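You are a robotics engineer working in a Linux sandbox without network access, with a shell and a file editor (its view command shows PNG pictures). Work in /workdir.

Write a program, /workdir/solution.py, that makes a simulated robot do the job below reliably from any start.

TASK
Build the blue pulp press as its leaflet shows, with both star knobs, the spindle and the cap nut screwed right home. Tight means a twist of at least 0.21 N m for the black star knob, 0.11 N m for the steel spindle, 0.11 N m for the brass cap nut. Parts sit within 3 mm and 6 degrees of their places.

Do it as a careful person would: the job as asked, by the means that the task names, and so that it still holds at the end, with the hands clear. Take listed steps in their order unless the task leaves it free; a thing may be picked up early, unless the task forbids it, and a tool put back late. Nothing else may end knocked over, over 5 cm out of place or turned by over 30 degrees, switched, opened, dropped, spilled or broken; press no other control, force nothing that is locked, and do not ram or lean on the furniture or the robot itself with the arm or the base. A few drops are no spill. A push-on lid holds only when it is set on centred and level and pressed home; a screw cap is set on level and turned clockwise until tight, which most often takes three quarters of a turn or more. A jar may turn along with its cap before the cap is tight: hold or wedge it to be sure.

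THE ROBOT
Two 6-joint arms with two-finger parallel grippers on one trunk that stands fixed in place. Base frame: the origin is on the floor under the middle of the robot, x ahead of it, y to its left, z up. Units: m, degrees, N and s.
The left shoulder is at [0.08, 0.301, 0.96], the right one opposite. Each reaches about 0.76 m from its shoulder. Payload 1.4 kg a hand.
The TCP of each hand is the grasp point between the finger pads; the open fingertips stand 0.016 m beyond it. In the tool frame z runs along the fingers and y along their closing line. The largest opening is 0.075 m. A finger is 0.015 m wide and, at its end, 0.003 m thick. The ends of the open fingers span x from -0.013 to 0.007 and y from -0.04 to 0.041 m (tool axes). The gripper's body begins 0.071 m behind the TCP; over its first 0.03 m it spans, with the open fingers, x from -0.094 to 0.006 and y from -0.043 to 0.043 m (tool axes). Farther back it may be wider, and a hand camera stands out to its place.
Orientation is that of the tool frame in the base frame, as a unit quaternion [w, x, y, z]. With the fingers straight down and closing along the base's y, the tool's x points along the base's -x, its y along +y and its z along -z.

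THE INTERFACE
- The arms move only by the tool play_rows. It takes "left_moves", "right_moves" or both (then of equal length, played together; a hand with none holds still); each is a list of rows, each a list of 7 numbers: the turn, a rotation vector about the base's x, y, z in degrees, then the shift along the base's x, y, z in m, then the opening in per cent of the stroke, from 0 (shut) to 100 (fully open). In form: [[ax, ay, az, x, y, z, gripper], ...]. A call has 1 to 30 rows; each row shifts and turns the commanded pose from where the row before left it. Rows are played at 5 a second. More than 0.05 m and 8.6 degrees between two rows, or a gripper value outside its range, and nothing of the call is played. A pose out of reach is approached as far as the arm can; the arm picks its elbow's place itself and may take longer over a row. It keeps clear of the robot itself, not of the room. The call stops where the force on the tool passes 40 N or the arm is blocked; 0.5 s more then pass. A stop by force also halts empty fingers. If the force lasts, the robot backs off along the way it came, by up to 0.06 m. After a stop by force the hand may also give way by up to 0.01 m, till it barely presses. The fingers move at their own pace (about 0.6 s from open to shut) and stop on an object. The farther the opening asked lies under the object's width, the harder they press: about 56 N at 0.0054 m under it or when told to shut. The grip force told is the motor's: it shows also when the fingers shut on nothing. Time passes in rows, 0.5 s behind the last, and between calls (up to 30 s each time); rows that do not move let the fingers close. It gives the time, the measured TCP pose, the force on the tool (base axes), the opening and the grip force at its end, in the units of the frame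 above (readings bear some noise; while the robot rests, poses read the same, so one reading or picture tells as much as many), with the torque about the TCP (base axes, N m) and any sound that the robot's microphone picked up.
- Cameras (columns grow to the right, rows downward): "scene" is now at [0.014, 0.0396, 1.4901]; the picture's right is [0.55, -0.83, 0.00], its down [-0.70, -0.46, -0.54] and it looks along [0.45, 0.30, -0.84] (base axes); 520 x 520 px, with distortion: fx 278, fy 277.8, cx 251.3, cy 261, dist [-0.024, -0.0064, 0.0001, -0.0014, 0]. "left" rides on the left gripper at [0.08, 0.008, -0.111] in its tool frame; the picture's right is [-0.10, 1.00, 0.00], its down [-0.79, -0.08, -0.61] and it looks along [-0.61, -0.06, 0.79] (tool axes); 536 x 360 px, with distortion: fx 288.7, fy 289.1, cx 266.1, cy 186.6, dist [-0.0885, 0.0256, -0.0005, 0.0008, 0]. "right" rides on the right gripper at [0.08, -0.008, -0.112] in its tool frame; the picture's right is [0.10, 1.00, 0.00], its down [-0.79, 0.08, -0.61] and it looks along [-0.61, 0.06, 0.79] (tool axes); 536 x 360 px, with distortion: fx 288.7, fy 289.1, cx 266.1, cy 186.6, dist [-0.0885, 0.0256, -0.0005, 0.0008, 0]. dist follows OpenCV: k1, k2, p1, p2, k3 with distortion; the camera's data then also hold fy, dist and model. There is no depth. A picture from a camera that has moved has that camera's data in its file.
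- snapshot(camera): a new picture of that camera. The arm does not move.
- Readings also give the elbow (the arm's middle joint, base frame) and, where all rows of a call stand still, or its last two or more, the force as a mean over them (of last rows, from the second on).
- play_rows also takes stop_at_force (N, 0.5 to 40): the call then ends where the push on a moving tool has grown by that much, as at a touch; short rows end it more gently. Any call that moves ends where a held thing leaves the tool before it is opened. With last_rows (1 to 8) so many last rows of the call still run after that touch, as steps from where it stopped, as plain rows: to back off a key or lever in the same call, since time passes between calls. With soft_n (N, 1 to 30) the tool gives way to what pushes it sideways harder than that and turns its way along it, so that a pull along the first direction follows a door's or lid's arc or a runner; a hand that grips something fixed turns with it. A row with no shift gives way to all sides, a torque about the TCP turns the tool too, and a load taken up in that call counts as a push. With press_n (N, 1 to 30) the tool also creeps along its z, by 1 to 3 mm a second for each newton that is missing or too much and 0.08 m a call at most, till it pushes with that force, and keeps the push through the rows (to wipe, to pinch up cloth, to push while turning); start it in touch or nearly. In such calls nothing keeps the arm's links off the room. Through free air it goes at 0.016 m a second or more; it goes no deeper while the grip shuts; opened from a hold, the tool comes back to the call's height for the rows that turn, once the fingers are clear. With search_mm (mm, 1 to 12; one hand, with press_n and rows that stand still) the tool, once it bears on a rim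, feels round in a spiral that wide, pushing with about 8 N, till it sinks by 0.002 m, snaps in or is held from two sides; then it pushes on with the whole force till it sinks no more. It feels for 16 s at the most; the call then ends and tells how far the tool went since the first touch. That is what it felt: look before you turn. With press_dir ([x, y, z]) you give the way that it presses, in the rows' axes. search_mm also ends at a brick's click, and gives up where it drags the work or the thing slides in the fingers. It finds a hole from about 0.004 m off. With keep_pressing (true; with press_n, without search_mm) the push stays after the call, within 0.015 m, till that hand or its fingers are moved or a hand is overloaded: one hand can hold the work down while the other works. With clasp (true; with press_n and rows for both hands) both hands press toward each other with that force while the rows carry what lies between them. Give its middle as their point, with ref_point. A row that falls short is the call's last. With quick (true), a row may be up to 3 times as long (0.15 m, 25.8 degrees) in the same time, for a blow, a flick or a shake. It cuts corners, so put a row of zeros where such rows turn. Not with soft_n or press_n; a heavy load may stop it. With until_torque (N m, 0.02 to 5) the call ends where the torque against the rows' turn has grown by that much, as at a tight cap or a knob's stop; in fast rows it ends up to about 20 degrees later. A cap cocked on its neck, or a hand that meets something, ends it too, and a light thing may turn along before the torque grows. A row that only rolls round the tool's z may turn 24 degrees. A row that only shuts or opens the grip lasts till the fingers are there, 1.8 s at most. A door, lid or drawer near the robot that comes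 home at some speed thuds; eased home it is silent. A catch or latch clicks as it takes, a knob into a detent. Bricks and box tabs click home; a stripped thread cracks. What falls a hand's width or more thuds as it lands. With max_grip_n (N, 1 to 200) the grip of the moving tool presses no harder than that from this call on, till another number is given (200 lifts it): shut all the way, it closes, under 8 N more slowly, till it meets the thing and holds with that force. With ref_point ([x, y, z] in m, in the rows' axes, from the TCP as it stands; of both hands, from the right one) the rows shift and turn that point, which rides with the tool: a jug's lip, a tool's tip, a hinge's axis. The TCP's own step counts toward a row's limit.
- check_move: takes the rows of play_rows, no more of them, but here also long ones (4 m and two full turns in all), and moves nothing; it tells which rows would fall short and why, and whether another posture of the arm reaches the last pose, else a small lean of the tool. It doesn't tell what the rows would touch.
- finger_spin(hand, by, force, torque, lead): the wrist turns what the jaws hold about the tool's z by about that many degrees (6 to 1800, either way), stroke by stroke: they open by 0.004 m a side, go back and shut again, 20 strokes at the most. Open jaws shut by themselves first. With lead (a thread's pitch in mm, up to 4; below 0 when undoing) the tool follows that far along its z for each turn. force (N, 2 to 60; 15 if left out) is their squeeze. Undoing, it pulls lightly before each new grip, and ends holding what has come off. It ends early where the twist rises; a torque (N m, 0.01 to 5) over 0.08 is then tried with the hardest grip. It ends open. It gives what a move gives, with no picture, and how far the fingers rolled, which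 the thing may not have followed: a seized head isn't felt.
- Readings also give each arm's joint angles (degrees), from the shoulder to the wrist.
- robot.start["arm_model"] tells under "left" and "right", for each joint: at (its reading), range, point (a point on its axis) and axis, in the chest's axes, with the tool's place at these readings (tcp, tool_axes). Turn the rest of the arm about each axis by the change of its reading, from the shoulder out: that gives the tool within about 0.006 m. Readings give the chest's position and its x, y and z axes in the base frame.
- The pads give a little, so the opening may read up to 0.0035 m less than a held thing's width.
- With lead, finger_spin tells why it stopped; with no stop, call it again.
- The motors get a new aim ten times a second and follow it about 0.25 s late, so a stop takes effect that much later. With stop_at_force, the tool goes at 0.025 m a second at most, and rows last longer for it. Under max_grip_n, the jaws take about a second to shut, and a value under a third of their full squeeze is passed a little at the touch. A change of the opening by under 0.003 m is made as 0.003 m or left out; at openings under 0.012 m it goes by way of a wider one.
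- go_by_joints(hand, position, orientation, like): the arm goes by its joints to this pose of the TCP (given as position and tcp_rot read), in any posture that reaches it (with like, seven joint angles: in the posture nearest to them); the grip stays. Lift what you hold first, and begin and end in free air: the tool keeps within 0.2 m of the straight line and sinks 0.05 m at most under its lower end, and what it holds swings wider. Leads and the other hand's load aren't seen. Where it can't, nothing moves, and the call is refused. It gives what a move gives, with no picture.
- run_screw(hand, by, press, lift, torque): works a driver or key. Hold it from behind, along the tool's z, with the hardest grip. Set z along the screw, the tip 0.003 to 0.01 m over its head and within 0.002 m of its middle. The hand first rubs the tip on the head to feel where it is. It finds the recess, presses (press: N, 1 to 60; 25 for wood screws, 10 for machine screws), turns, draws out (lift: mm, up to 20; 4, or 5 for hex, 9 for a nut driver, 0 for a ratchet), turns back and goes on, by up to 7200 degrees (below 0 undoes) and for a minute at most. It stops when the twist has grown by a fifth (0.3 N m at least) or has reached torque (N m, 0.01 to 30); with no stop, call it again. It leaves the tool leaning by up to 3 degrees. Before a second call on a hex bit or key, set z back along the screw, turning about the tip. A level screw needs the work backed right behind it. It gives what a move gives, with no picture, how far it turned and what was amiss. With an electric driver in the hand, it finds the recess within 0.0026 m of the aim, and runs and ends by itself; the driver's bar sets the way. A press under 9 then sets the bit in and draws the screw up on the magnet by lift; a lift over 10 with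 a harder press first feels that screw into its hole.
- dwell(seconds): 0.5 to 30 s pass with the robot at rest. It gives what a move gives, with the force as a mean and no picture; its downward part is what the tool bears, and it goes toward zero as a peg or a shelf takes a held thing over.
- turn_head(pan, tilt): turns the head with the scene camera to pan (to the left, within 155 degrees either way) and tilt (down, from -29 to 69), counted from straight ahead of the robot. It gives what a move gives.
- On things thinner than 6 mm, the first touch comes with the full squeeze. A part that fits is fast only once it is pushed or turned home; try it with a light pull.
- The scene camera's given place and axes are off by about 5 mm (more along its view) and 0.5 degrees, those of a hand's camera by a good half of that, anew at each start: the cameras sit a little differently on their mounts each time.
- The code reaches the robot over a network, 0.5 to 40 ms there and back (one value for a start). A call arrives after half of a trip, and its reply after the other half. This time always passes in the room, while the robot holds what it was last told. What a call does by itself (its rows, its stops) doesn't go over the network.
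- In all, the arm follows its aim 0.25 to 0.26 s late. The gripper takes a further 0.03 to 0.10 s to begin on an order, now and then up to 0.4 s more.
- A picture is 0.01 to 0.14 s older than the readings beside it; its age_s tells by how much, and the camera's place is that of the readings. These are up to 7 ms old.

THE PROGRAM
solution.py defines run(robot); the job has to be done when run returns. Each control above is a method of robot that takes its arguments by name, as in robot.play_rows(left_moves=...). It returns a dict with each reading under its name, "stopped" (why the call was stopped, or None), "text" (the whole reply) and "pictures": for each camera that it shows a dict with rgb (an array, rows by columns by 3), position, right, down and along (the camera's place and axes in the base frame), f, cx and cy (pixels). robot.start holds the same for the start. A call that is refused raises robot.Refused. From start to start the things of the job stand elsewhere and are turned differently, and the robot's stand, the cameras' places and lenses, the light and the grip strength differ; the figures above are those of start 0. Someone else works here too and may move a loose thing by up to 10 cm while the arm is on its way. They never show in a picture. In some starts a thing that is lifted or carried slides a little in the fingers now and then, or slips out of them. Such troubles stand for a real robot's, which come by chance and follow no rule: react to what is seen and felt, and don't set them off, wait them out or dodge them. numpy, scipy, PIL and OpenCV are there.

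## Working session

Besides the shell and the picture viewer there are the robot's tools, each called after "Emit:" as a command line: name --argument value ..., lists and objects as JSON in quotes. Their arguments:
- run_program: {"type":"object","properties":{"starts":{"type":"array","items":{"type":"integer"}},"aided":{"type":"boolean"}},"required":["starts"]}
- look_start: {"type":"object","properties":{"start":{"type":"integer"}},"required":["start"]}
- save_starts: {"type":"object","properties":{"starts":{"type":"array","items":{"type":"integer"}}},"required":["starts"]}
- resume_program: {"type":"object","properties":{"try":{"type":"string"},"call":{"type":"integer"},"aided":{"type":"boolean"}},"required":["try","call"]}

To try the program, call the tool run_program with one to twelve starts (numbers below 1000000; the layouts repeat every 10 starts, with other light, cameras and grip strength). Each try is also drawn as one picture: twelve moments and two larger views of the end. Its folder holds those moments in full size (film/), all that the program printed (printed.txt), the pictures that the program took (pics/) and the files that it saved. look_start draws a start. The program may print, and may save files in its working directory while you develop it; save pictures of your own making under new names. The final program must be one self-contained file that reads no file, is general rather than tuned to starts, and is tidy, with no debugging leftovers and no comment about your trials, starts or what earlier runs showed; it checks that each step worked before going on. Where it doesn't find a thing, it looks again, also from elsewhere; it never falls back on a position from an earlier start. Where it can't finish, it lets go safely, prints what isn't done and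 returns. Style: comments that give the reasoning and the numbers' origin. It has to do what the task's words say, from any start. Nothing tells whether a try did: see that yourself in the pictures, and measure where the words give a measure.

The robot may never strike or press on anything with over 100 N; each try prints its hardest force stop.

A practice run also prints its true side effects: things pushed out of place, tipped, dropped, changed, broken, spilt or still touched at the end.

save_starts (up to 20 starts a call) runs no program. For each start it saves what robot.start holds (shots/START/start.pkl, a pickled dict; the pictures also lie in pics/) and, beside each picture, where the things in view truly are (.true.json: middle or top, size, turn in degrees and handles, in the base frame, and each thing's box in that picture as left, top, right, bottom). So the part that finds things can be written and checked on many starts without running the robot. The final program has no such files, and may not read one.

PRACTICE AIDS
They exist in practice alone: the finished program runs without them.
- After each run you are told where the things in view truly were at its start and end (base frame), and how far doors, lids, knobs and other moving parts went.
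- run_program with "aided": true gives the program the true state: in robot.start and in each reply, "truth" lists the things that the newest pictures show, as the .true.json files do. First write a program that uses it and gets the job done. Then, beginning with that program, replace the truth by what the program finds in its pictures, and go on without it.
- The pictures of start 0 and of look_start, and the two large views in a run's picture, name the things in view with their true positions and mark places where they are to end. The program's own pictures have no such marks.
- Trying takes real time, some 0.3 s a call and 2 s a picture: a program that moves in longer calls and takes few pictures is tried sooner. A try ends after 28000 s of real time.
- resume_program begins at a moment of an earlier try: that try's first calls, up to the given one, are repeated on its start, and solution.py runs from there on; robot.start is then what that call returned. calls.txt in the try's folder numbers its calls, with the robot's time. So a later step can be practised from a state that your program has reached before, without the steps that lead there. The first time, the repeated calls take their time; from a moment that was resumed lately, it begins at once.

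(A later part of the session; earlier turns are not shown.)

```bash
cd /workdir && cat src/80_handling.py
```

```text
# ------------------------------------------------------------------- taking and setting down

FAIR = np.array([2.5, 2.5, 3, 1.2 * MM, 1.2 * MM, 3 * MM])      # near enough for open fingers
CAUGHT = 0.014      # friction leaves a hand 10 mm off at worst; with more, it leans on something
WOBBLE = spread((1.5, 1.5, 3), (1.5, 1.5, 2))   # of a part that has been let go on the press
SPUN = dict(knob=10, dish=3, yoke=1)    # degrees by which a part's turn may be misjudged


def height(thing, seat):
    return carried(inverse(seat.T), thing.T[:3, 3])[2]


def near_seat(thing, seat):
    return norm(gap(thing.T, seat.T)[3:5]) < 0.02


def spin_of(thing, T):
    """Degrees by which a thing is turned about its axis from the pose T."""
    return bearing((inverse(T) @ thing.T)[:3, 0])


def upright(thing, seat, rise):
    """The pose so high over a seat in which a part is turned as it is now."""
    return seat.T @ shift(z=rise) @ turn("z", spin_of(thing, seat.T))


def slack(part):
    """How well a part is lined up before it goes in. The yoke's eyes are 75 mm from its
    middle, so that 0.4 degrees of turn use up half of their play."""
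    twist = {0: 8, 1: 2, 2: 0.4}[part.turns]
    return np.array([2, 2, twist, 0.45 * part.play * MM, 0.45 * part.play * MM, 2.5 * MM])


class Handling(Planner):

    carry = None        # the one that was begun last

    def press(self):
        return [t for t in self.things if self.base in t.chain()]

    def find_spin(self, views, thing):
        if thing.name in SPUN:
            hunt(views, [thing], self.things, thing,
                 twist_grid((turning(thing.T[:3, 2], SPUN[thing.name] / 2), 7)))

    def eye_on(self, arm, thing, reach):
        """Finds, in a new picture, where a thing and its neighbours are from the hand."""
        view, lying = self.look(arm), thing.name == "spindle" and not thing.parent
        near = [t for t in self.things if norm(t.T[:3, 3] - thing.T[:3, 3]) < 0.2 + t.shape.radius
                and t is not arm.held and (t.parent or t.name not in ("leaflet", "spindle"))]
        hunt([view], near if lying else self.press() if thing.parent else [thing],
             self.things, arm.hand,
             twist_grid(*[(sliding(axis, 1.5), reach) for axis in view.camera.T[:3, :2].T]))
        freedom = {t: spread((0, 0, 1), (2, 2, 0)) for t in near if t not in self.press()}
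        freedom[arm.hand] = spread(0.4, 3)
        freedom[thing] = spread((0, 0, 5), (0.15, 0.15, 2) if thing.parent else (3, 3, 0))
        self.find_spin([view], thing)
        found = fit([view], near, self.things, freedom, (6, 6, 4, 4, 3, 2, 2))[0]
        arm.believe()
        others = [t for t in self.things if t is not thing]
        shown = view.shows(carried(thing.T, thing.shape.skin), others).mean()
        if lying:
            merit, seen = self.match_spindle([view], spot_under(thing, self.table),
                                             4 + 2 * reach, thing.T[:3, 2])
            self.note("lying", view, [seen], merit, shown, gap(thing.T, seen.T))
            there = merit > 4 and seen.T[:3, 2] @ thing.T[:3, 2] > 0.9
            if there and shown > 0.4:
                thing.T = seen.T @ turn("z", spin_of(thing, seen.T))    # its roll doesn't show
        else:
            self.note("eye", view, [t for t in near if t is not thing] + [thing], found[thing], shown)
            there = found[thing] > (0.25 if thing.parent else 0.3)
        # Of a part that is largely hidden, one picture proves nothing.
        if not there and shown > (0.7 if lying else 0.3):
            raise Lost(thing, f"the {thing.name} is not where it was")

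    def surround(self, arm, thing, grasp, spin, spare):
        """Brings the open fingers down round a thing, along the plane of their pads."""
        planned = thing.T

        def tool(rise):
            # A round part is taken from the planned side, however the pictures find it turned.
            turned = 0 if PARTS[thing.name].turns else spin_of(thing, planned)
            return raised(thing.T @ grasp.tool(spin - turned), rise)

        def column(rises):
            Q = arm.joints(np.array([tool(rise) for rise in rises]))
            return Q, self.clearance(arm, Q, finger_balls(arm.asked), [thing]) / MM

        clear = max(top(thing) - carried(tool(0), PINCH)[2] + 0.018, 0.02)   # tips over its top
        self.park(self.other(arm))
        arm.asked = grasp.gape(spare)
        rises = np.arange(clear + 0.03, 0.019, -0.01)
        hovers, room = column(rises)
        margin = np.minimum(np.minimum(arm.leeway(hovers), room / 2), 3)
        highest = np.minimum.accumulate(margin[::-1])[::-1].round().argmax()
        clear = min(clear, rises[highest])
        enough = min(column(np.linspace(0, clear, 6))[1].min(), 8) - 3.5
        self.travel(arm, hovers[highest])
        self.eye_on(arm, thing, 6)
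        if column(np.linspace(0, clear, 6))[1].min() < enough:
            raise Mishap(f"there is less room round the {thing.name} than it seemed")
        arm.move(arm.line(tool(clear)), 0.5)
        self.eye_on(arm, thing, 2)
        arm.trim(tool(clear), FAIR * [1, 1, 1, 1.5, 1.5, 2], PINCH, 5)
        arm.move(arm.line(tool(2 * MM)), 0.25)
        blocked = norm(gap(arm.hand.T, tool(2 * MM))[3:]) > CAUGHT
        if blocked or arm.trim(tool(0.5 * MM), np.r_[FAIR[:5], 1.2 * MM], PINCH, 6) > 4:
            raise Mishap(f"the fingers don't get round the {thing.name}")

    def rake(self, thing, pull):
        """Draws a part nearer. The hook may be aimed up to 6 mm under the table, so as to
        slide on it for sure; at full stretch the soft arm makes 1 N of that."""
        arm, hoe, start, end = pull
        self.park(self.other(arm))
        self.draw_back()
        if hoe:
            self.take(hoe)
        else:
            arm.grip(0)
            arm.play([], 3)
        tip = carried(hoe.thing.local, FOOT) if hoe else TIP[:3, 3]
        clear = top(thing) - self.table + 0.016
        tool = lambda hook, rise=0: shift(*thing.T[:3, 3] + rise * UP) @ hook @ shift(*-tip)
        self.travel(arm, arm.joints(tool(start, clear)))
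        for reach in (6, 2):
            self.eye_on(arm, thing, reach)
            if arm.leeway(arm.joints(np.array([tool(start), tool(start, clear)]))).min() < 0:
                raise Mishap(f"the {thing.name} lies farther off than it seemed")
            arm.trim(tool(start, clear), FAIR, tip, 5)
        arm.move(arm.line(tool(start, 0.014)), 0.2)
        arm.trim(tool(start, 0.014), FAIR, tip, 4)
        arm.sink(carried(arm.hand.T, tip)[2] - carried(tool(start), tip)[2], tip)
        self.note("hooked", gap(arm.hand.T @ shift(*tip), tool(start) @ shift(*tip)))
        twist = gap(start, end)
        stroke = nudged(start, np.outer(np.linspace(0.1, 1, 10), twist))
        arm.move(arm.joints(tool(stroke)), 0.2, free=False)
        self.note("raked", gap(arm.hand.T @ shift(*tip), tool(end) @ shift(*tip)))
        drawn = twist[3:] * [1, 1, 0]
        thing.T = shift(*drawn) @ thing.T
        self.missing.add(thing)
        arm.move(arm.line(shift(*-4 * MM * unit(drawn)) @ arm.hand.T), 0.2, free=False)
        arm.rise(clear + 0.02)
        if hoe:
            self.check_hold(arm)
            self.set_down(hoe)
        self.find_again(thing)
        self.missing.discard(thing)

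    def take(self, carry):
        self.carry = carry
        thing, arm, grasp = carry[:3]
        rise, spare = headroom(thing, thing.parent)
        self.surround(arm, thing, grasp, carry.spin, spare)
        arm.grip(0, PARTS[thing.name].squeeze)
        self.note("grip", gap(thing.T @ grasp.tool(carry.spin), arm.hand.T), arm.opening)
        if abs(arm.opening - (grasp.width - MM)) > 4 * MM:
            raise Lost(thing, f"the fingers missed the {thing.name}")
        thing.attach(arm.hand)
        arm.held, arm.gripped = thing, arm.opening
        # The pads have centred it and set it square to themselves.
        planned, y = inverse(grasp.tool(carry.spin)), np.array([0, 1, 0])
        pivot = shift(*carried(inverse(planned), PINCH))
        off, axis = gap(planned @ pivot, thing.local @ pivot), planned[:3, 2] * (1 - y)
        off = np.r_[off[:3] * y + (off[:3] @ axis) * axis, off[3:] * (1 - y)]
        thing.local = nudged(planned @ pivot, off) @ inverse(pivot)
        arm.rise(rise, 0.4)
        self.check_hold(arm)

    def slip(self, arm, mm, degrees):
        """The freedom of a part between the pads: it may slide along them and swing about
        the closing line."""
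        thing, (x, y, z) = arm.held, arm.hand.T[:3, :3].T
        pinch = carried(arm.hand.T, PINCH) - thing.T[:3, 3]
        return np.array([sliding(x, mm), sliding(z, mm), turning(y, degrees, pinch),
                         sliding(y, 1 if thing.name == "knob" else 0.4), turning(x, 0.3, pinch),
                         turning(z, 0.3, pinch),
                         turning(thing.T[:3, 2], SPUN.get(thing.name, 0))]).T

    def check_hold(self, arm):
        """Measures how the part lies in the fingers; it may have slid or turned there. The
        farther a fit strays from what was known, the more edges it has to gain."""
        thing, view = arm.held, self.look(arm)
        if arm.opening < arm.gripped / 2:
            raise Mishap(f"the {thing.name} has slipped out")
        A, known, fits = self.slip(arm, 1, 1.5).T, thing.local, []
        for reach, handicap in ((0, 0), (3, 0.03), (9, 0.12)):
            thing.local = known
            if reach and thing.name in SPUN:
                hunt([view], [thing], [thing], thing, twist_grid(
                    (A[6] / 2, {"yoke": 30}.get(thing.name, 7)), (2 * A[0], 2)))
            if reach:
                hunt([view], [thing], [thing], thing, twist_grid(*[(a, reach) for a in A[:3]]))
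            found = fit([view], [thing], [thing], {thing: self.slip(arm, 1.5, 2)},
                        (6, 4, 4, 3, 2, 2))[0]
            fits.append((found[thing] - handicap, thing.local))
        found, thing.local = max(fits, key=lambda option: option[0])
        self.note("hold", view, thing, [f for f, _ in fits], gap(known, thing.local))
        if found < 0.23:
            raise Mishap(f"the {thing.name} is not seen in the hand")

    def post_watcher(self, arm, point):
        """A hand's camera looks along its fingers and can't tell depth; so the other hand
        watches from the side, and from a new place each time. Returns the arms with a view."""
        watcher, thing = self.other(arm), arm.held
        watcher.asked = WIDEST
        Q, cameras = self.vantages(watcher, point, 0.15, 0.36, 30000)
        eyes, own = cameras[:, :3, 3], carried(arm.hand.T, arm.mount[:3, 3]) - point
        skin = carried(thing.T, thing.shape.skin)
        P = np.r_[skin[::1 + len(skin) // 20], point + Tube.ring(0.02, 0)[0][::6]]
        hands, balls = self.in_the_way(watcher)
        known = [t for t in self.things if t is not thing] + [hands[1 + self.arms.index(arm)]]
        merit = self.share_in_view(watcher, cameras, P) ** 2 / norm(eyes - point)
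        merit *= 0.1 + np.abs(np.sin(np.radians(bearing(eyes - point) - bearing(own))))
        merit *= np.minimum(norm(eyes - carried(watcher.hand.T, watcher.mount[:3, 3])), 0.12)
        best = np.argsort(-merit)[:60]
        merit = [merit[k] * in_sight(P, eyes[k], known, balls).mean() ** 2 for k in best]
        for k in best[np.argsort(merit)[::-1][:3]]:
            if self.travel(watcher, Q[k], insist=False):
                return [arm, watcher]
        return [arm]

    def sight_press(self, arms, thing, freedom, reach):
        """Fits the hands and one part against the press, in new pictures. Returns the shares
        of the edges found of the press and of that part."""
        views = [self.look(arm) for arm in arms]
        press = [t for t in self.press() if t is not thing]
        for view in views if reach else ():
            hunt([view], press, self.things, view.camera.parent, twist_grid(
                *[(sliding(axis, 1.2), reach) for axis in view.camera.T[:3, :2].T]))
        free = {arm.hand: spread(0.4, 3) if reach else spread(0.2, 1.5) for arm in arms}
        free.update({t: spread((0, 0, 0.3), (0.3, 0.3, 0.3)) for t in press if t is not self.base})
        free[thing] = freedom
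        found, in_view, _ = fit(views, press + [thing], self.things, free, (6, 6, 4, 4, 3, 3, 2, 2))
        if thing is arms[0].held and len(arms) > 1:
            # Along the holder's line of sight the fit may have caught on the wrong edges.
            first, hand = {frame: frame.local for frame in free}, arms[0].hand
            depth = unit((thing.T[:3, 3] - views[0].eye) * [1, 1, 0])
            hunt(views[1:], [thing], self.things, hand, twist_grid(
                (sliding(depth, 0.6), 12), (sliding(UP, 0.8), 4), (turning(hand.T[:3, 1], 1), 3)))
            second = fit(views, press + [thing], self.things, free, (4, 4, 3, 3, 2, 2))
            if second[0][thing] > found[thing]:
                found, in_view, _ = second
            else:
                for frame, local in first.items():
                    frame.local = local
        for arm in arms:
            arm.believe()
        of_press = np.average([found[t] for t in press], weights=[in_view[t] for t in press])
        self.note("sight", views, press + [thing], (of_press, found[thing]))
        return of_press, found[thing]

    def sight_hold(self, arms, reach=0):
        thing = arms[0].held
        of_press, of_part = self.sight_press(arms, thing, self.slip(arms[0], 1.5, 2), reach)
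        if of_press < 0.35:
            raise Lost(self.base, "the press is not where it was")
        if of_part < 0.35:
            self.check_hold(arms[0])

    def placing(self, carry, place):
        """The tool's pose that has the held part so high over a place, as it now lies in the
        fingers."""
        thing, turns = carry.arm.held, PARTS[carry.arm.held.name].turns
        turned = bearing((carry.grasp.tool(carry.spin_there) @ thing.local)[:3, 0])
        turned -= wrapped(turned, 360 / turns) if turns else 0
        return lambda rise: shift(z=rise) @ place.T @ turn("z", turned) @ inverse(thing.local)

    def set_down(self, carry):
        """Puts the held part on the table, aiming 5 mm under it to be sure of the touch."""
        arm, tool = carry.arm, self.placing(carry, Frame(carry.stop))
        self.travel(arm, arm.joints(tool(0.04)))
        arm.move(arm.line(tool(0.008)), 0.3)
        arm.trim(tool(0.008), FAIR * [1, 1, 3, 3, 3, 1], PINCH, 4)
        arm.sink(0.013, PINCH)
        thing = self.release(arm, None, 0.04)
        thing.T = carry.stop @ turn("z", spin_of(thing, carry.stop))

    def enter(self, arm, tool, seat):
        """Lines the held part up over its place and lowers it till its host guides it.
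        Returns the arms that have a view of it."""
        thing = arm.held
        part, hover = PARTS[thing.name], 4 * MM
        entry, free = part.entry * MM, (part.entry - part.thread) * MM
        plunge, enough = min(free + MM, 7 * MM), min(free - 1.5 * MM, 3.5 * MM)

        def poised():
            q = arm.joints(shift(*aside) @ tool(entry))
            return arm.pose(arm.sunk(q, -hover, thing.local[:3, 3]))

        # Should the pictures mislead, later tries are made farther, nearer and to the sides.
        offsets = [(0, 0), (0, 0), (1, 0), (0, 0), (-1, 0), (0, 1), (0, -1)]
        for tried, (far, left) in enumerate(offsets):
            if tried % 2 == 0:
                self.check_hold(arm)
            if tried in (0, 3):
                arms = self.post_watcher(arm, carried(seat.T, [0, 0, entry]))
                self.sight_hold(arms, 6)
            heading = turn("z", bearing(arm.hand.T[:3, 2]))
            aside = carried(heading, [far, left, 0]) * part.play * MM
            for _ in range(3):
                if norm(gap(arm.hand.T, poised())[3:]) > 4 * MM:
                    arm.move([arm.joints(poised())], 0.15)
                arm.trim(poised(), slack(part), thing.local[:3, 3])
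                self.sight_hold(arms)
                miss = gap(thing.T, poised() @ thing.local)
                self.note("miss", miss)
                if np.abs(miss / slack(part)).max() < 1.4:
                    break
            over = height(thing, seat) - entry
            arm.sink(over + plunge, thing.local[:3, 3])
            self.note("depth", entry - height(thing, seat), gap(thing.T, seat.T))
            if MM < entry - height(thing, seat) < enough:
                # It is past the rim, but the shoulder's arc has it rubbing on one side.
                arm.move(arm.line(shift(*aside) @ tool(entry - plunge - MM)), 0.1, free=False)
                self.note("depth", entry - height(thing, seat), gap(thing.T, seat.T))
            depth = entry - height(thing, seat)
            if depth > enough:
                return arms
            arm.move([arm.sunk(arm.q, -hover - depth - 2 * MM, thing.local[:3, 3])],
                     0.15, free=False)
        raise Mishap(f"the {thing.name} won't go in")

    def insert(self, carry, seat):
        arm, thing = carry.arm, carry.arm.held
        part, tool = PARTS[thing.name], self.placing(carry, seat)
        entry, rest = part.entry * MM, part.thread * MM
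        self.travel(arm, arm.joints(tool(entry + 0.03)))
        arm.move(arm.line(tool(entry + 0.014)), 0.3)
        arms = self.enter(arm, tool, seat)
        if height(thing, seat) > rest + 4 * MM:
            arm.move(arm.line(tool(rest + 2 * MM)), 0.2, free=False)
        # Its guide leaves it some play, and the plays of a stack add up: so centre it.
        centred = tool(height(thing, seat))
        arm.trim(centred, FAIR * [1, 1, 1, 0.7, 0.7, 1], thing.local[:3, 3], 4)
        arm.sink(max(height(thing, seat) - rest, 0) + 2 * MM, thing.local[:3, 3])
        self.note("seat", gap(thing.T, seat.T))
        self.release(arm, self.base, np.clip(entry + 0.03, 0.04, 0.07))
        self.check_seat(arms, thing, seat, rest)

    def sits(self, thing, seat, rise):
        """Whether a part is in its seat, or as much over it as its thread may hold it up. At
        first only three quarters of the task's 3 mm and 6 degrees will do."""
        off, turns = gap(seat.T, thing.T)[3:] / MM, PARTS[thing.name].turns
        twist = wrapped(spin_of(thing, seat.T), 360 / turns) if turns else 0
        aloft = off[2] - np.clip(off[2], 0, (rise / MM + 3) * (rise > 0))
        worst = max(norm(off[:2]) / 3, abs(aloft) / 2.7, lean(thing.T) / 5.4, abs(twist) / 6)
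        return worst < min(0.75 + 0.1 * self.setbacks, 1)

    def check_seat(self, arms, thing, seat, rise):
        """Makes sure that a part is where it was put, `rise` over its seat."""
        thing.T = upright(thing, seat, rise)
        found = self.sight_press(arms, thing, WOBBLE, 2)[1]
        self.note("set", thing.name, gap(seat.T @ shift(z=rise), thing.T)[3:] * 1e3, lean(thing.T), spin_of(thing, seat.T), found)
        if found < 0.36:
            raise Lost(thing, f"the {thing.name} is not seen in its place")
        if not self.sits(thing, seat, rise):
            raise Mishap(f"the {thing.name} sits askew")
        self.settle(thing, seat, rise)

    def settle(self, thing, seat, rise):
        """A part that rests in its seat is level; the pictures only place it within its play."""
        aside = gap(seat.T, thing.T)[3:5]
        thing.T = shift(*aside) @ upright(thing, seat, height(thing, seat) if rise else 0)

    def find_at_seat(self, thing, seat):
        """A part that was lost over its seat may well have slid down its guide. If so, about
        half of its edges or more show there; if not, a third at the most."""
        part, point, fits = PARTS[thing.name], seat.T[:3, 3], []
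        rises = [*np.arange(part.thread, -1, -2.5) * MM,
                 np.clip(height(thing, seat), 0, part.entry * MM)]
        poses = [upright(thing, seat, rise) for rise in rises]
        thing.attach(self.base)
        thing.T = poses[0]
        with self.wary_of(thing):
            views = [self.glance(point, 0.07)]
            views.append(self.glance(point, 0.07, views))
        for T in poses:
            thing.T = T
            self.find_spin(views, thing)
            found, in_view, _ = fit(views, [thing], self.things, {thing: WOBBLE}, (4, 3, 2, 2))
            fits.append((found[thing] * (in_view[thing] > 15), thing.T))
        found, thing.T = max(fits, key=lambda option: option[0])
        self.note("at seat", views, [thing], [f for f, _ in fits], gap(seat.T, thing.T))
        return found > 0.42

    def release(self, arm, parent, rise):
        arm.relax()
        thing, arm.held = arm.held, None
        thing.attach(parent)
        arm.grip(arm.opening + 0.01)
        arm.rise(rise)
        return thing
```

```bash
cd /workdir && cat src/90_run.py
```

```text
# ------------------------------------------------------------------------------- the job

class Job(Screwing):

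    def __init__(self, robot):
        super().__init__(robot)
        self.placed, self.started = [], set()

    def order(self):
        """The parts and their seats, in the order of the leaflet."""
        hosts = {"base": self.base}
        for name, part in PARTS.items():
            if self.lacking(name):
                raise Mishap(f"a {name} is nowhere to be seen")
            # Of two like parts, each goes to the rod on its own side.
            alike = sorted(self.named(name), key=lambda t: t.T[:3, 3] @ self.base.T[:3, 0])
            for thing, place in zip(alike, part.seats):
                yield thing, Frame(place, hosts[part.host])
                hosts[name] = thing

    def hemmed_in(self, steps):
        """The parts that no hand will get at with ease, once the press has grown to their turn."""
        places, found = {thing: thing.local for thing, _ in steps}, []
        for thing, seat in steps:
            found += [thing] * int(self.holds(thing, thing.T).max() < 0.12)
            thing.local = seat.T
        for thing, place in places.items():
            thing.local = place
        return found

    def build(self):
        steps = list(self.order())
        awkward = self.hemmed_in(steps)
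        for thing, seat in steps:
            if thing in awkward:
                self.persevere(
                    lambda: thing not in self.hemmed_in(steps) or self.fetch(thing, seat),
                    thing, seat, 9)
        for thing, seat in steps:
            if not self.persevere(lambda: self.advance(thing, seat), thing, seat, 12):
                raise Mishap(f"the {thing.name} could not be fitted")
            self.placed.append(thing.name)

    def persevere(self, step, thing, seat, tries):
        """Repeats a step till it reports success, starting afresh after each mishap."""
        trouble, self.setbacks = None, 0
        for _ in range(tries):
            try:
                if trouble:
                    self.recover(thing, seat)
                    trouble = None
                if step():
                    return True
            except Mishap as mishap:
                trouble, self.setbacks = mishap, self.setbacks + 1
                print(f"{mishap}; trying again".capitalize())
                self.note("mishap", mishap)
                if isinstance(mishap, Lost):
                    self.missing.add(mishap.thing)
        if trouble:
            self.recover(thing, seat)
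        return False

    def fetch(self, thing, seat):
        """Moves a part to a handier place before its turn. Tells whether that is all that
        can be done for it now."""
        place, host = seat.local, PARTS[thing.name].host
        while host != "base":       # its hosts are not in their places yet
            place, host = PARTS[host].seats[0] @ place, PARTS[host].host
        carry = self.plan(thing, Frame(place, self.base), early=True)
        if carry:
            self.take(carry)
            self.set_down(carry)
            return True
        pull = self.plan_rake(thing)
        if pull:
            self.rake(thing, pull)
        return not pull

    def advance(self, thing, seat):
        """One carry, and the screwing if it was the last. Tells whether the part is home."""
        if thing not in self.started:
            carry = self.plan(thing, seat)
            if carry is None:
                pull = not thing.parent and self.plan_rake(thing)
                if not pull:
                    raise Lost(thing, f"no hand gets at the {thing.name}")
                self.rake(thing, pull)
                return False
            self.take(carry)
            if carry.stop is not None:
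                self.set_down(carry)
                return False
            self.insert(carry, seat)
            self.started.add(thing)
        if PARTS[thing.name].thread:
            self.screw(thing, seat)
        return True

    def free_hand(self, arm, seat):
        """Gets a hand out of a tight spot, and notices if it has lost its part."""
        thing, rise = arm.held, 0.04
        if thing:
            arm.play([], 4)     # fingers that have lost their part take a moment to shut
        if thing and arm.opening < arm.gripped / 2:
            thing.attach(None)
            arm.held = None
            self.missing.add(thing)
        elif thing and near_seat(thing, seat):
            rise = max(PARTS[thing.name].entry * MM + 0.02 - height(thing, seat), 0.01)
        if not arm.held and arm.asked == 0:
            arm.grip(arm.opening + 0.012)
        if self.clearance(arm, arm.q[None], arm.riders())[0] < ROOMY - MM:
            arm.rise(rise)

    def recover(self, part, seat):
        """Empties the hands, and looks for whatever is not where it was thought to be."""
        for arm in self.arms:
            self.free_hand(arm, seat)
        for arm in self.arms:
            if arm.held:
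                self.park(self.other(arm))
                try:
                    self.check_hold(arm)
                except Mishap:
                    self.missing.add(arm.held)
                aside = self.plan(arm.held, seat, self.carry)
                if aside is None:
                    raise Mishap(f"there is no room to put the {arm.held.name} down")
                self.set_down(aside)
        while self.missing:
            thing = min(self.missing, key=self.things.index)
            self.started.discard(thing)
            if not (thing is part and near_seat(thing, seat) and self.find_at_seat(thing, seat)):
                self.find_again(thing)
            elif self.sits(thing, seat, PARTS[thing.name].thread * MM):
                self.settle(thing, seat, PARTS[thing.name].thread * MM)
                self.started.add(thing)
            self.missing.discard(thing)

    def finish(self):
        """Leaves the hands empty and clear, and says what isn't done."""
        for arm in self.arms:
            for _ in range(3):
                try:
                    self.let_go(arm)
                    self.draw_back()
                    self.park(arm)
                    break
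                except Mishap as mishap:
                    print(f"While clearing away: {mishap}")
        wanted = collections.Counter({name: len(part.seats) for name, part in PARTS.items()})
        undone = list((wanted - collections.Counter(self.placed)).elements())
        print("Not done: " + ", ".join(undone) if undone else "The press is built.")

    def let_go(self, arm):
        """Lowers what a hand still holds till something bears it, and opens the fingers."""
        while arm.held:
            before = arm.hand.T[2, 3]
            with contextlib.suppress(Halted):
                arm.move(arm.line(shift(z=-0.015) @ arm.hand.T), 0.2, free=False)
            if before - arm.hand.T[2, 3] < 0.008:
                self.release(arm, None, 0.05)
        if arm.asked == 0:
            arm.grip(arm.opening + 0.012)


def run(robot):
    job = Job(robot)
    try:
        job.survey()
        job.build()
    except Mishap as mishap:
        print(f"Gave up: {mishap}")
    finally:
        job.finish()
```

```bash
cd /workdir && cat src/70_survey.py
```

```text
# ------------------------------------------------------ getting to know robot and table

def persistent(look):
    """A look that is cut short is tried twice more; its vantage is drawn anew each time."""
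    @functools.wraps(look)
    def again(self, *args, **options):
        for _ in range(2):
            try:
                return look(self, *args, **options)
            except Halted as mishap:
                print(f"{mishap}; looking from elsewhere".capitalize())
                self.draw_back()
        return look(self, *args, **options)
    return again


class Survey(Room):
    """Finds the base, measures the robot's own errors against it, then finds the parts."""

    def find_base(self):
        pan, tilt = self.robot.start["head pan, tilt"]
        for more in (0, 25, -25):
            if more:
                self.robot.turn_head(pan=pan + more, tilt=tilt)
            view = self.look()
            chart = Chart([view], shift(0.48, 0, self.table), (0.8, 1.4))
            for T in chart.candidates("base", np.eye(4), range(-180, 180, 5), 3):
                base = Thing("base", SHAPES["base"], T)
                found = fit([view], [base], [base], {base: spread((0, 0, 3), (5, 5, 10))},
                            (4, 3, 3, 2, 2))[0]
                if found[base] > 0.5 and chart.colour_share(base, []) > 0.6:
                    self.base, self.things, self.table = base, [base], T[2, 3]
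                    self.guess = base.T
                    self.fence_in(carried(base.T, [[-0.35, 0, 0], [0.35, 0, 0]]))
                    return view
        raise Mishap("the base is nowhere to be seen")

    def fence_in(self, P):
        """Only the room between the parts and the arms is known to be free. To the sides of
        it there may be bottles (0.1 m high), and farther out a wall."""
        self.fences = []
        for outward in np.outer((-1, 1), self.base.T[:3, 0]):
            parts = (P @ outward).max()
            parked = [arm.balls(PARKED, finger_balls(WIDEST)) for arm in self.arms]
            arms = max((centres @ outward + radii).max() for centres, radii in parked)
            self.fences.append((outward, parts + 0.07, max(parts + 0.11, arms + 0.04)))

    def fit_mount(self, arm, views):
        """The camera's true place on the hand, from where its pictures show the fingers."""
        camera, copies = Frame(arm.mount), [copy.copy(view) for view in views]
        for view in copies:
            view.camera, view.hands, view.balls = camera, [], view.balls[:0]
        fingers = Thing("fingers", finger_outlines(arm.side, arm.opening), np.eye(4))
        fit(copies, [fingers], [], {camera: spread(0.3, 4)}, (16, 16, 12, 12, 8, 8, 5, 5, 3, 2, 2))
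        arm.mount = camera.T
        for view in views:
            seen_from = view.camera.T
            view.camera.local = arm.mount
            view.camera.parent.T = seen_from @ inverse(arm.mount)

    @persistent
    def sight_base(self, arm, visited):
        """Takes a picture of the whole base from a posture unlike those visited, and finds
        from it where the hand truly is. The readings may be 6 degrees off at first."""
        centre = carried(self.base.T, [0, -0.02, 0.04])
        Q, cameras = self.vantages(arm, centre, 0.22, 0.55)
        if len(Q) == 0:
            raise Mishap(f"the {arm.name} hand gets no view of the base")
        distance = norm(cameras[:, :3, 3] - centre)
        merit = self.share_in_view(arm, cameras, carried(self.base.T, self.base.shape.skin[::9]))
        merit = merit ** 3 / distance ** 2
        if visited:
            merit *= cdist(Q * [2, 1, 1, 1, 1, 0.5],
                           np.array(visited) * [2, 1, 1, 1, 1, 0.5]).min(1)
        self.travel(arm, Q[merit.argmax()])
        view, hand = self.look(arm), arm.hand
        right, down, along = view.camera.T[:3, :3].T
        eye, aim = view.eye - hand.T[:3, 3], centre - hand.T[:3, 3]
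        for step, n in ((0.5, 12), (0.3, 3)):
            hunt([view], [self.base], self.things, hand, twist_grid(
                (turning(right, step, eye), n), (turning(down, step, eye), n),
                (turning(unit(aim - eye), 3 * step, eye), 2)))
        found, _, doubt = fit([view], [self.base], self.things, {hand: spread(2, 12)})
        return view, found[self.base], doubt[hand]

    def solve_offsets(self, sightings):
        """The arms' errors and the base's pose that explain all sightings of the base best.
        The sizes expected of them were measured against the level table; flexing leaves
        about 0.6 mm and 0.15 degrees that none of them explains."""
        taken = [(self.arms.index(arm), angles, inverse(self.base.T) @ view.camera.parent.T,
                  np.linalg.inv(np.linalg.cholesky(doubt + spread(0.15, 0.6) ** 2)))
                 for arm, angles, view, doubt in sightings]

        def errors(x):
            offsets = x[:12].reshape(2, 6) * [1.3, 0.8, 0.8, 1.8, 1.8, 1.8]
            askew = x[12:24].reshape(2, 6) @ spread((0.4, 0.4, 0), (6, 6, 2)) - [0, 1.1, 0, 0, 0, 0]
            seats = [shift(*shoulder(arm.side)) for arm in self.arms]
            stands = [nudged(T, twist) @ inverse(T) for T, twist in zip(seats, askew)]
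            base = nudged(self.guess, spread((0, 0, 1), (10, 10, 8))[:, 2:] @ x[24:])
            return offsets, stands, base

        def misfit(x):
            offsets, stands, base = errors(x)
            return np.concatenate([x] + [
                weight @ gap(base @ seen,
                             stands[i] @ tool_pose(self.arms[i].side, angles + offsets[i]))
                for i, angles, seen, weight in taken])

        x = least_squares(misfit, np.zeros(28), loss="soft_l1", f_scale=2).x
        offsets, stands, self.base.T = errors(x)
        self.table = self.base.T[2, 3]
        for (_, _, view, _), (_, _, seen, _) in zip(sightings, taken):
            view.camera.parent.T = self.base.T @ seen
        for arm, offset, stand in zip(self.arms, offsets, stands):
            arm.offset, arm.stand, arm.usual_stand = offset, stand, stand
            arm.renew()
        return misfit(x)

    def calibrate(self):
        """Six good sightings for each arm; returns their pictures."""
        sightings = []
        for arm in self.arms:
            visited, views = [], []
            while len(views) < 6:
                if len(visited) == 12:
                    raise Mishap(f"the {arm.name} hand gets no clear picture of the base")
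                view, found, doubt = self.sight_base(arm, visited)
                visited.append(arm.q)
                if found > 0.5:
                    views.append(view)
                    sightings.append((arm, arm.q - arm.offset, view, doubt))
                    self.fit_mount(arm, views)
                    self.solve_offsets(sightings)
            self.park(arm)
        return [view for _, _, view, _ in sightings]

    @persistent
    def glance(self, point, span=0.12, earlier=(), floor=ROD_TOP * MM):
        """A picture of the table for `span` round a point, from as near and as steeply above
        as the nearer arm gets, and from elsewhere than the `earlier` pictures. While parts
        are still unaccounted for, the arm stays `floor` over the table."""
        arm = min(self.arms, key=lambda a: norm(shoulder(a.side) - point))
        self.park(self.other(arm))
        arm.asked, self.floor = WIDEST, min(self.floor, floor)
        Q, cameras = self.vantages(arm, point, 0.09 + 1.3 * span, 0.5, 30000)
        if len(Q) == 0:
            raise Mishap(f"the {arm.name} hand gets no view of the table")
        x, y = grid(*[np.linspace(-span, span, 7)] * 2)
        P, eyes = point + np.c_[x, y, 0 * x + 0.01], cameras[:, :3, 3]
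        merit = self.share_in_view(arm, cameras, P) ** 2
        merit *= (eyes - point)[:, 2] / norm(eyes - point) ** 3
        for view in earlier:
            merit *= np.minimum(norm(unit(eyes - point) - unit(view.eye - point)), 0.6)
        best = np.argsort(-merit)[:30]
        merit = [merit[k] * in_sight(P, eyes[k], self.things, np.zeros((0, 4))).mean() ** 2
                 for k in best]
        self.travel(arm, Q[best[np.argmax(merit)]])
        return self.place_view(self.look(arm))

    def find_leaflet(self, views):
        """The board that carries the leaflet leans behind the press. Its drawings would pass
        for parts, and the hands must stay off it."""
        board = Thing("leaflet", SHAPES["leaflet"], self.base.T @ shift(y=0.2))
        known, back = [self.base, board], self.base.T[:3, 1]
        hunt(views, [board], known, board,
             twist_grid((sliding(back, 3), 30), (turning(UP, 0.7), 25)))
        hunt(views, [board], known, board,
             twist_grid((sliding(board.T[:3, 0], 2), 100), (sliding(back, 2), 2)))
        found = fit(views, [board], known, {board: spread((0, 0, 1), (5, 5, 0))}, (4, 3, 2))[0]
        if found[board] > 0.5:
            self.things.append(board)

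    def likeness(self, thing, views):
        """Lays a thing on the pictures that show it best; tells how well it fits them."""
        known = [t for t in self.things if t is not thing] + [thing]
        best = sorted(views, key=lambda v: -v.edges(thing, known)[3].sum())[:5]
        fit(best, [thing], known, {thing: spread((0, 0, 8), (4, 4, 0))}, (4, 3, 2, 2))
        # Each picture may be off by a mm, which would cost a small part half of its edges.
        mounts = {view.camera: view.camera.local for view in best}
        found, in_view, _ = fit(best, [thing], known, dict.fromkeys(mounts, spread(0, 1)),
                                (3, 2, 2))
        for camera, mount in mounts.items():
            camera.local = mount
        return found[thing] * (in_view[thing] > 15)

    def named(self, name):
        return [t for t in self.things if t.name == name]

    def vacant(self, thing):
        """Whether a thing could lie there: in front of the leaflet, and not inside another."""
        behind = any(carried(inverse(t.T), thing.T[:3, 3])[1] > 0.02 for t in self.named("leaflet"))
        return not behind and not any(overlap(thing, other) for other in self.things)

    def spot(self, name, chart, tumbles=()):
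        """The part that a chart shows, or None. Even a faint part shows over half of its
        edges, and chance matches seldom reach that, unless it may also have tumbled."""
        if name == "spindle":
            return self.spot_spindle(chart)
        matches = [(0.45, None)]
        for tilt in (0, *tumbles):
            yaws = range(0, 360, 6) if tilt % 180 else YAWS.get(name, [0])
            guesses = [Thing(name, SHAPES[name], T)
                       for T in chart.candidates(name, resting(name, tilt), yaws, 12)]
            for thing in list(filter(self.vacant, guesses))[:4]:
                if name == "knob" and tumbles:
                    chart.orient_knob(thing, self.things)
                merit = self.likeness(thing, chart.views) - 0.04 * (tilt > 0)
                merit *= min(chart.colour_share(thing, self.things) / 0.5, 1)
                matches += [(merit, thing)] * self.vacant(thing)
        self.note("spot", name, [(round(lean(t.T)), m) for m, t in matches[1:]])
        return max(matches, key=lambda match: match[0])[1]

    def match_spindle(self, views, point, reach, expected=None):
        """The spindle's best pose within `reach` mm of a point on the table, and its merit.
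        It may lie on the table or on the holder's plate, or stand in the holder's socket.
        One picture may mistake its ends by a merit of 1 or 2, so an `expected` axis gets 3."""
        others, holders = [t for t in self.things if t.name != "spindle"], self.named("holder")
        cues = [steel_cues(view, others, point) for view in views]

        def best(poses, moves):
            merits = sum(spindle_merits(v, c, others, poses, moves) for v, c in zip(views, cues))
            if expected is not None:
                merits -= 3 * (poses[:, None, :3, 2] @ expected < 0.95)
            i, j = np.unravel_index(merits.argmax(), merits.shape)
            return merits[i, j], Thing("spindle", SHAPES["spindle"], shift(*moves[j]) @ poses[i])

        def lying(point, reach, step, yaws):
            x, y = grid(*[np.arange(-reach, reach + step / 2, step) * MM] * 2)
            moves = np.c_[x, y, 0 * x]
            for holder in holders:
                under = carried(inverse(holder.T), point + moves + 3 * MM * UP)
                moves[holder.shape.distance(under) < 0, 2] = 7.5 * MM
            return best(shift(*point) @ turn("z", yaws) @ LYING, moves)

        rough = lying(point, reach, 2 + reach // 20, np.arange(0, 360, 9))[1].T @ inverse(LYING)
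        matches = [lying(np.r_[rough[:2, 3], point[2]], 3, 0.75,
                         bearing(rough[:3, 0]) + np.arange(-8, 9, 2))]
        for socket in (holder.T @ at(y=52, z=10) for holder in holders):
            if norm(socket[:3, 3] - point) < 0.04:
                matches.append(best(socket[None], np.zeros((1, 3))))
        return max(matches, key=lambda match: match[0])

    def spot_spindle(self, chart):
        """From afar it is no more than a glint. So the glints are ranked by the pictures at
        hand, and then looked at closely from three sides."""
        points = [(T @ inverse(LYING))[:3, 3]
                  for T in chart.candidates("spindle", LYING, range(0, 180, 6), 10)
                  if self.vacant(Thing("spindle", SHAPES["spindle"], T))]
        guesses, seen, best = [], [], (10, None)
        for point in points + [carried(t.T, [0, 0.052, 0]) for t in self.named("holder")]:
            ring = point + Tube.ring(0.04, 0.015)[0][::10]
            views = sorted(chart.views, key=lambda v: v.shows(ring, self.things).mean() ** 2
                           * (point - v.eye)[2] / norm(v.eye - point) ** 3)
            guesses.append(self.match_spindle(views[:2], point, 24))
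        self.note("glints", [round(m, 1) for m, _ in guesses])
        for _, guess in sorted(guesses, key=lambda guess: -guess[0]):
            point = spot_under(guess, self.table)
            if best[0] < 16 and len(seen) < 5 and all(norm(point - p) > 0.02 for p in seen):
                seen.append(point)
                views = [self.glance(point, 0.07, floor=0.075)]
                merit, thing = self.match_spindle(views, point, 24)
                if merit > 2.5:
                    for _ in range(2):
                        views.append(self.glance(spot_under(thing, self.table), 0.07, views, 0.075))
                    merit, thing = self.match_spindle(views, point, 24)
                self.note("spindle", views, [thing], merit)
                crowded = any(overlap(thing, t) for t in self.things if t.name != "holder")
                if merit > best[0] and not crowded:
                    best = merit, thing
        return best[1]

    def chart(self, views, origin, size, boldly=False):
        """What is known is left out of the pictures. But the spindle may lie on the holder,
        and a part that is still missing may stand in front of the leaflet's drawings."""
        kept = ("holder", "leaflet") if boldly else ("holder",)
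        return Chart(views, origin, size, [t for t in self.things if t.name not in kept])

    def find_clutter(self, views):
        """Other things on the table: where all pictures see a colour that no known part has."""
        chart = Chart(views, self.base.T, (1.3, 0.5), self.things)
        solid, points = True, [np.array([[0, 0, 0.0]])]
        for z in range(8, 140, 16):
            solid = solid & (chart.layer(z, "vivid") > 0.8)
            i, j = np.nonzero(cv2.erode(np.uint8(solid), np.ones((3, 3)))[::2, ::2])
            points += [chart.place(2 * i, 2 * j, (z + more) * MM)[:, :3, 3] for more in (0, 16)]
        self.clutter = cKDTree(np.concatenate(points))

    def place_view(self, view):
        """Corrects a hand's picture by the things that are known."""
        known = [t for t in self.things if t.name not in ("leaflet", "spindle")]
        if known:
            hand, (right, down, _) = view.camera.parent, view.camera.T[:3, :3].T
            hunt([view], known, self.things, hand,
                 twist_grid((sliding(right, 1.2), 5), (sliding(down, 1.2), 5)))
            fit([view], known, self.things, {hand: spread(0.4, 3)}, (6, 4, 3, 2))
        return view

    def overview(self, earlier=()):
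        """Pictures of the table on both sides of the press, and behind it if it's not the
        first time."""
        places = [(x, y) for x in (-0.25, 0.27) for y in (-0.1, 0.1)]
        if earlier:
            places = (places + [(-0.06, 0.1), (0.06, 0.1)]) + self.dice.uniform(-0.04, 0.04, (6, 2))
        return [self.glance(carried(self.base.T, [x, y, 0]), earlier=earlier[-6:])
                for x, y in places]

    @contextlib.contextmanager
    def wary_of(self, thing):
        """While a thing may be anywhere on the table, the arms stay above its height."""
        floor, self.floor = self.floor, min(2 * thing.shape.radius, ROD_TOP * MM) - ROOMY / 2
        try:
            yield
        finally:
            self.floor = floor

    def find_again(self, thing):
        """Finds a thing that has been moved or dropped; what rides on it goes along."""
        group = [t for t in self.things if thing in t.chain()]
        last = spot_under(thing, self.table)
        self.things = [t for t in self.things if t not in group]
        try:
            with self.wary_of(thing):
                found = self.search(thing.name, last)
        finally:
            self.things += group
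        thing.parent, thing.local = None, found.T
        self.extent = np.r_[self.extent, [thing.T[:3, 3]]]
        self.fence_in(self.extent)

    def search(self, name, point):
        """Looks round a point from two or three sides, then all over the table."""
        views = [self.glance(point)]
        for wide in (False, False, True, True):
            views += self.overview(views) if wide else [self.glance(point, earlier=views)]
            region = (self.base.T, TABLE) if wide else (shift(*point), (0.34, 0.34))
            for boldly in (False, True):
                found = self.spot(name, self.chart(views, *region, boldly), TUMBLES.get(name, ()))
                self.note("again", views[-1:], [found or self.base], bool(found))
                if found:
                    return found
        raise Mishap(f"the {name} is nowhere to be seen")

    def survey(self):
        for arm in self.arms:
            self.park(arm)
        views = [self.find_base()] + self.calibrate()
        fit(views[:1], [self.base], self.things, {self.head: spread(0.5, 5)})
        views += self.overview()
        self.find_leaflet(views)
        for attempt in range(6):
            # Each round leaves out what the ones before have found: the faintest parts come last.
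            self.spot_all(BOLD_PARTS, views, attempt % 2)
            self.spot_all(("cup", "pillar"), views, attempt % 2)
            if not any(self.lacking(name) for name in PARTS if name != "spindle"):
                break
            if attempt % 2:
                views += self.overview(views)
        self.find_clutter(views)
        for attempt in range(3):
            if self.lacking("spindle"):
                views += self.overview(views) if attempt else []
                self.spot_all(["spindle"], views)
        self.stake_out()
        return views  # dev

    def spot_all(self, names, views, boldly=False):
        """Adds those of the named things that are lacking and that the pictures show."""
        lacking = [name for name in names for _ in range(self.lacking(name))]
        chart = lacking and self.chart(views, self.base.T, TABLE, boldly)
        for name in lacking:
            self.things += filter(None, [self.spot(name, chart)])

    def lacking(self, name):
        return (len(PARTS[name].seats) if name in PARTS else 1) - len(self.named(name))

    def stake_out(self):
        """Between the parts' places there is sure to be table to put things down on."""
        self.extent = np.array([t.T[:3, 3] for t in self.things if t.name != "leaflet"])
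        x, y = grid(*[np.arange(-0.5, 0.5, 0.01)] * 2)
        P = carried(self.base.T, np.c_[x, y, 0 * x])
        sides = ConvexHull(self.extent[:, :2]).equations
        self.bench = P[(P[:, :2] @ sides[:, :2].T + sides[:, 2]).max(1) < 0]
        self.fence_in(self.extent)
        self.floor = LOWEST_FLOOR


UP = np.array([0, 0, 1.0])
LYING = at(z=14.5) @ turn("y", 90) @ at(z=-44)      # the spindle, balanced on its collar
YAWS = dict(knob=range(0, 72, 12), dish=range(0, 360, 10), yoke=range(0, 180, 5),
            holder=range(0, 360, 5), base=range(0, 360, 5))
# The tilts at which a part may come to rest after a fall, from its outline; first on its side.
TUMBLES = dict(cup=(84.5, 180), basket=(90,), ram=(110.5,), pillar=(90,),
               knob=(90, 180, 43), nut=(90,))
BOLD_PARTS = ("yoke", "holder", "ram", "wheel", "knob", "nut", "dish", "basket", "disc")
TABLE = (0.9, 0.48)     # the region round the press that is searched for parts


def resting(name, tilt):
    """The pose of a part that is tipped over so far, with its middle over the origin."""
    T, shape = turn("x", -tilt), SHAPES[name]
    middle = carried(T, shape.centre * UP)
    return shift(*-middle[:2], -carried(T, shape.skin)[:, 2].min()) @ T


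def spot_under(thing, table):
    return np.r_[carried(thing.T, thing.shape.centre)[:2], table]


def overlap(a, b):
    inside = b.shape.distance(carried(inverse(b.T) @ a.T, a.shape.skin)) < -1 * MM
    apart = norm(carried(a.T, a.shape.centre) - carried(b.T, b.shape.centre))
    return inside.mean() > 0.1 or (apart < 15 * MM and "holder" not in (a.name, b.name))
```

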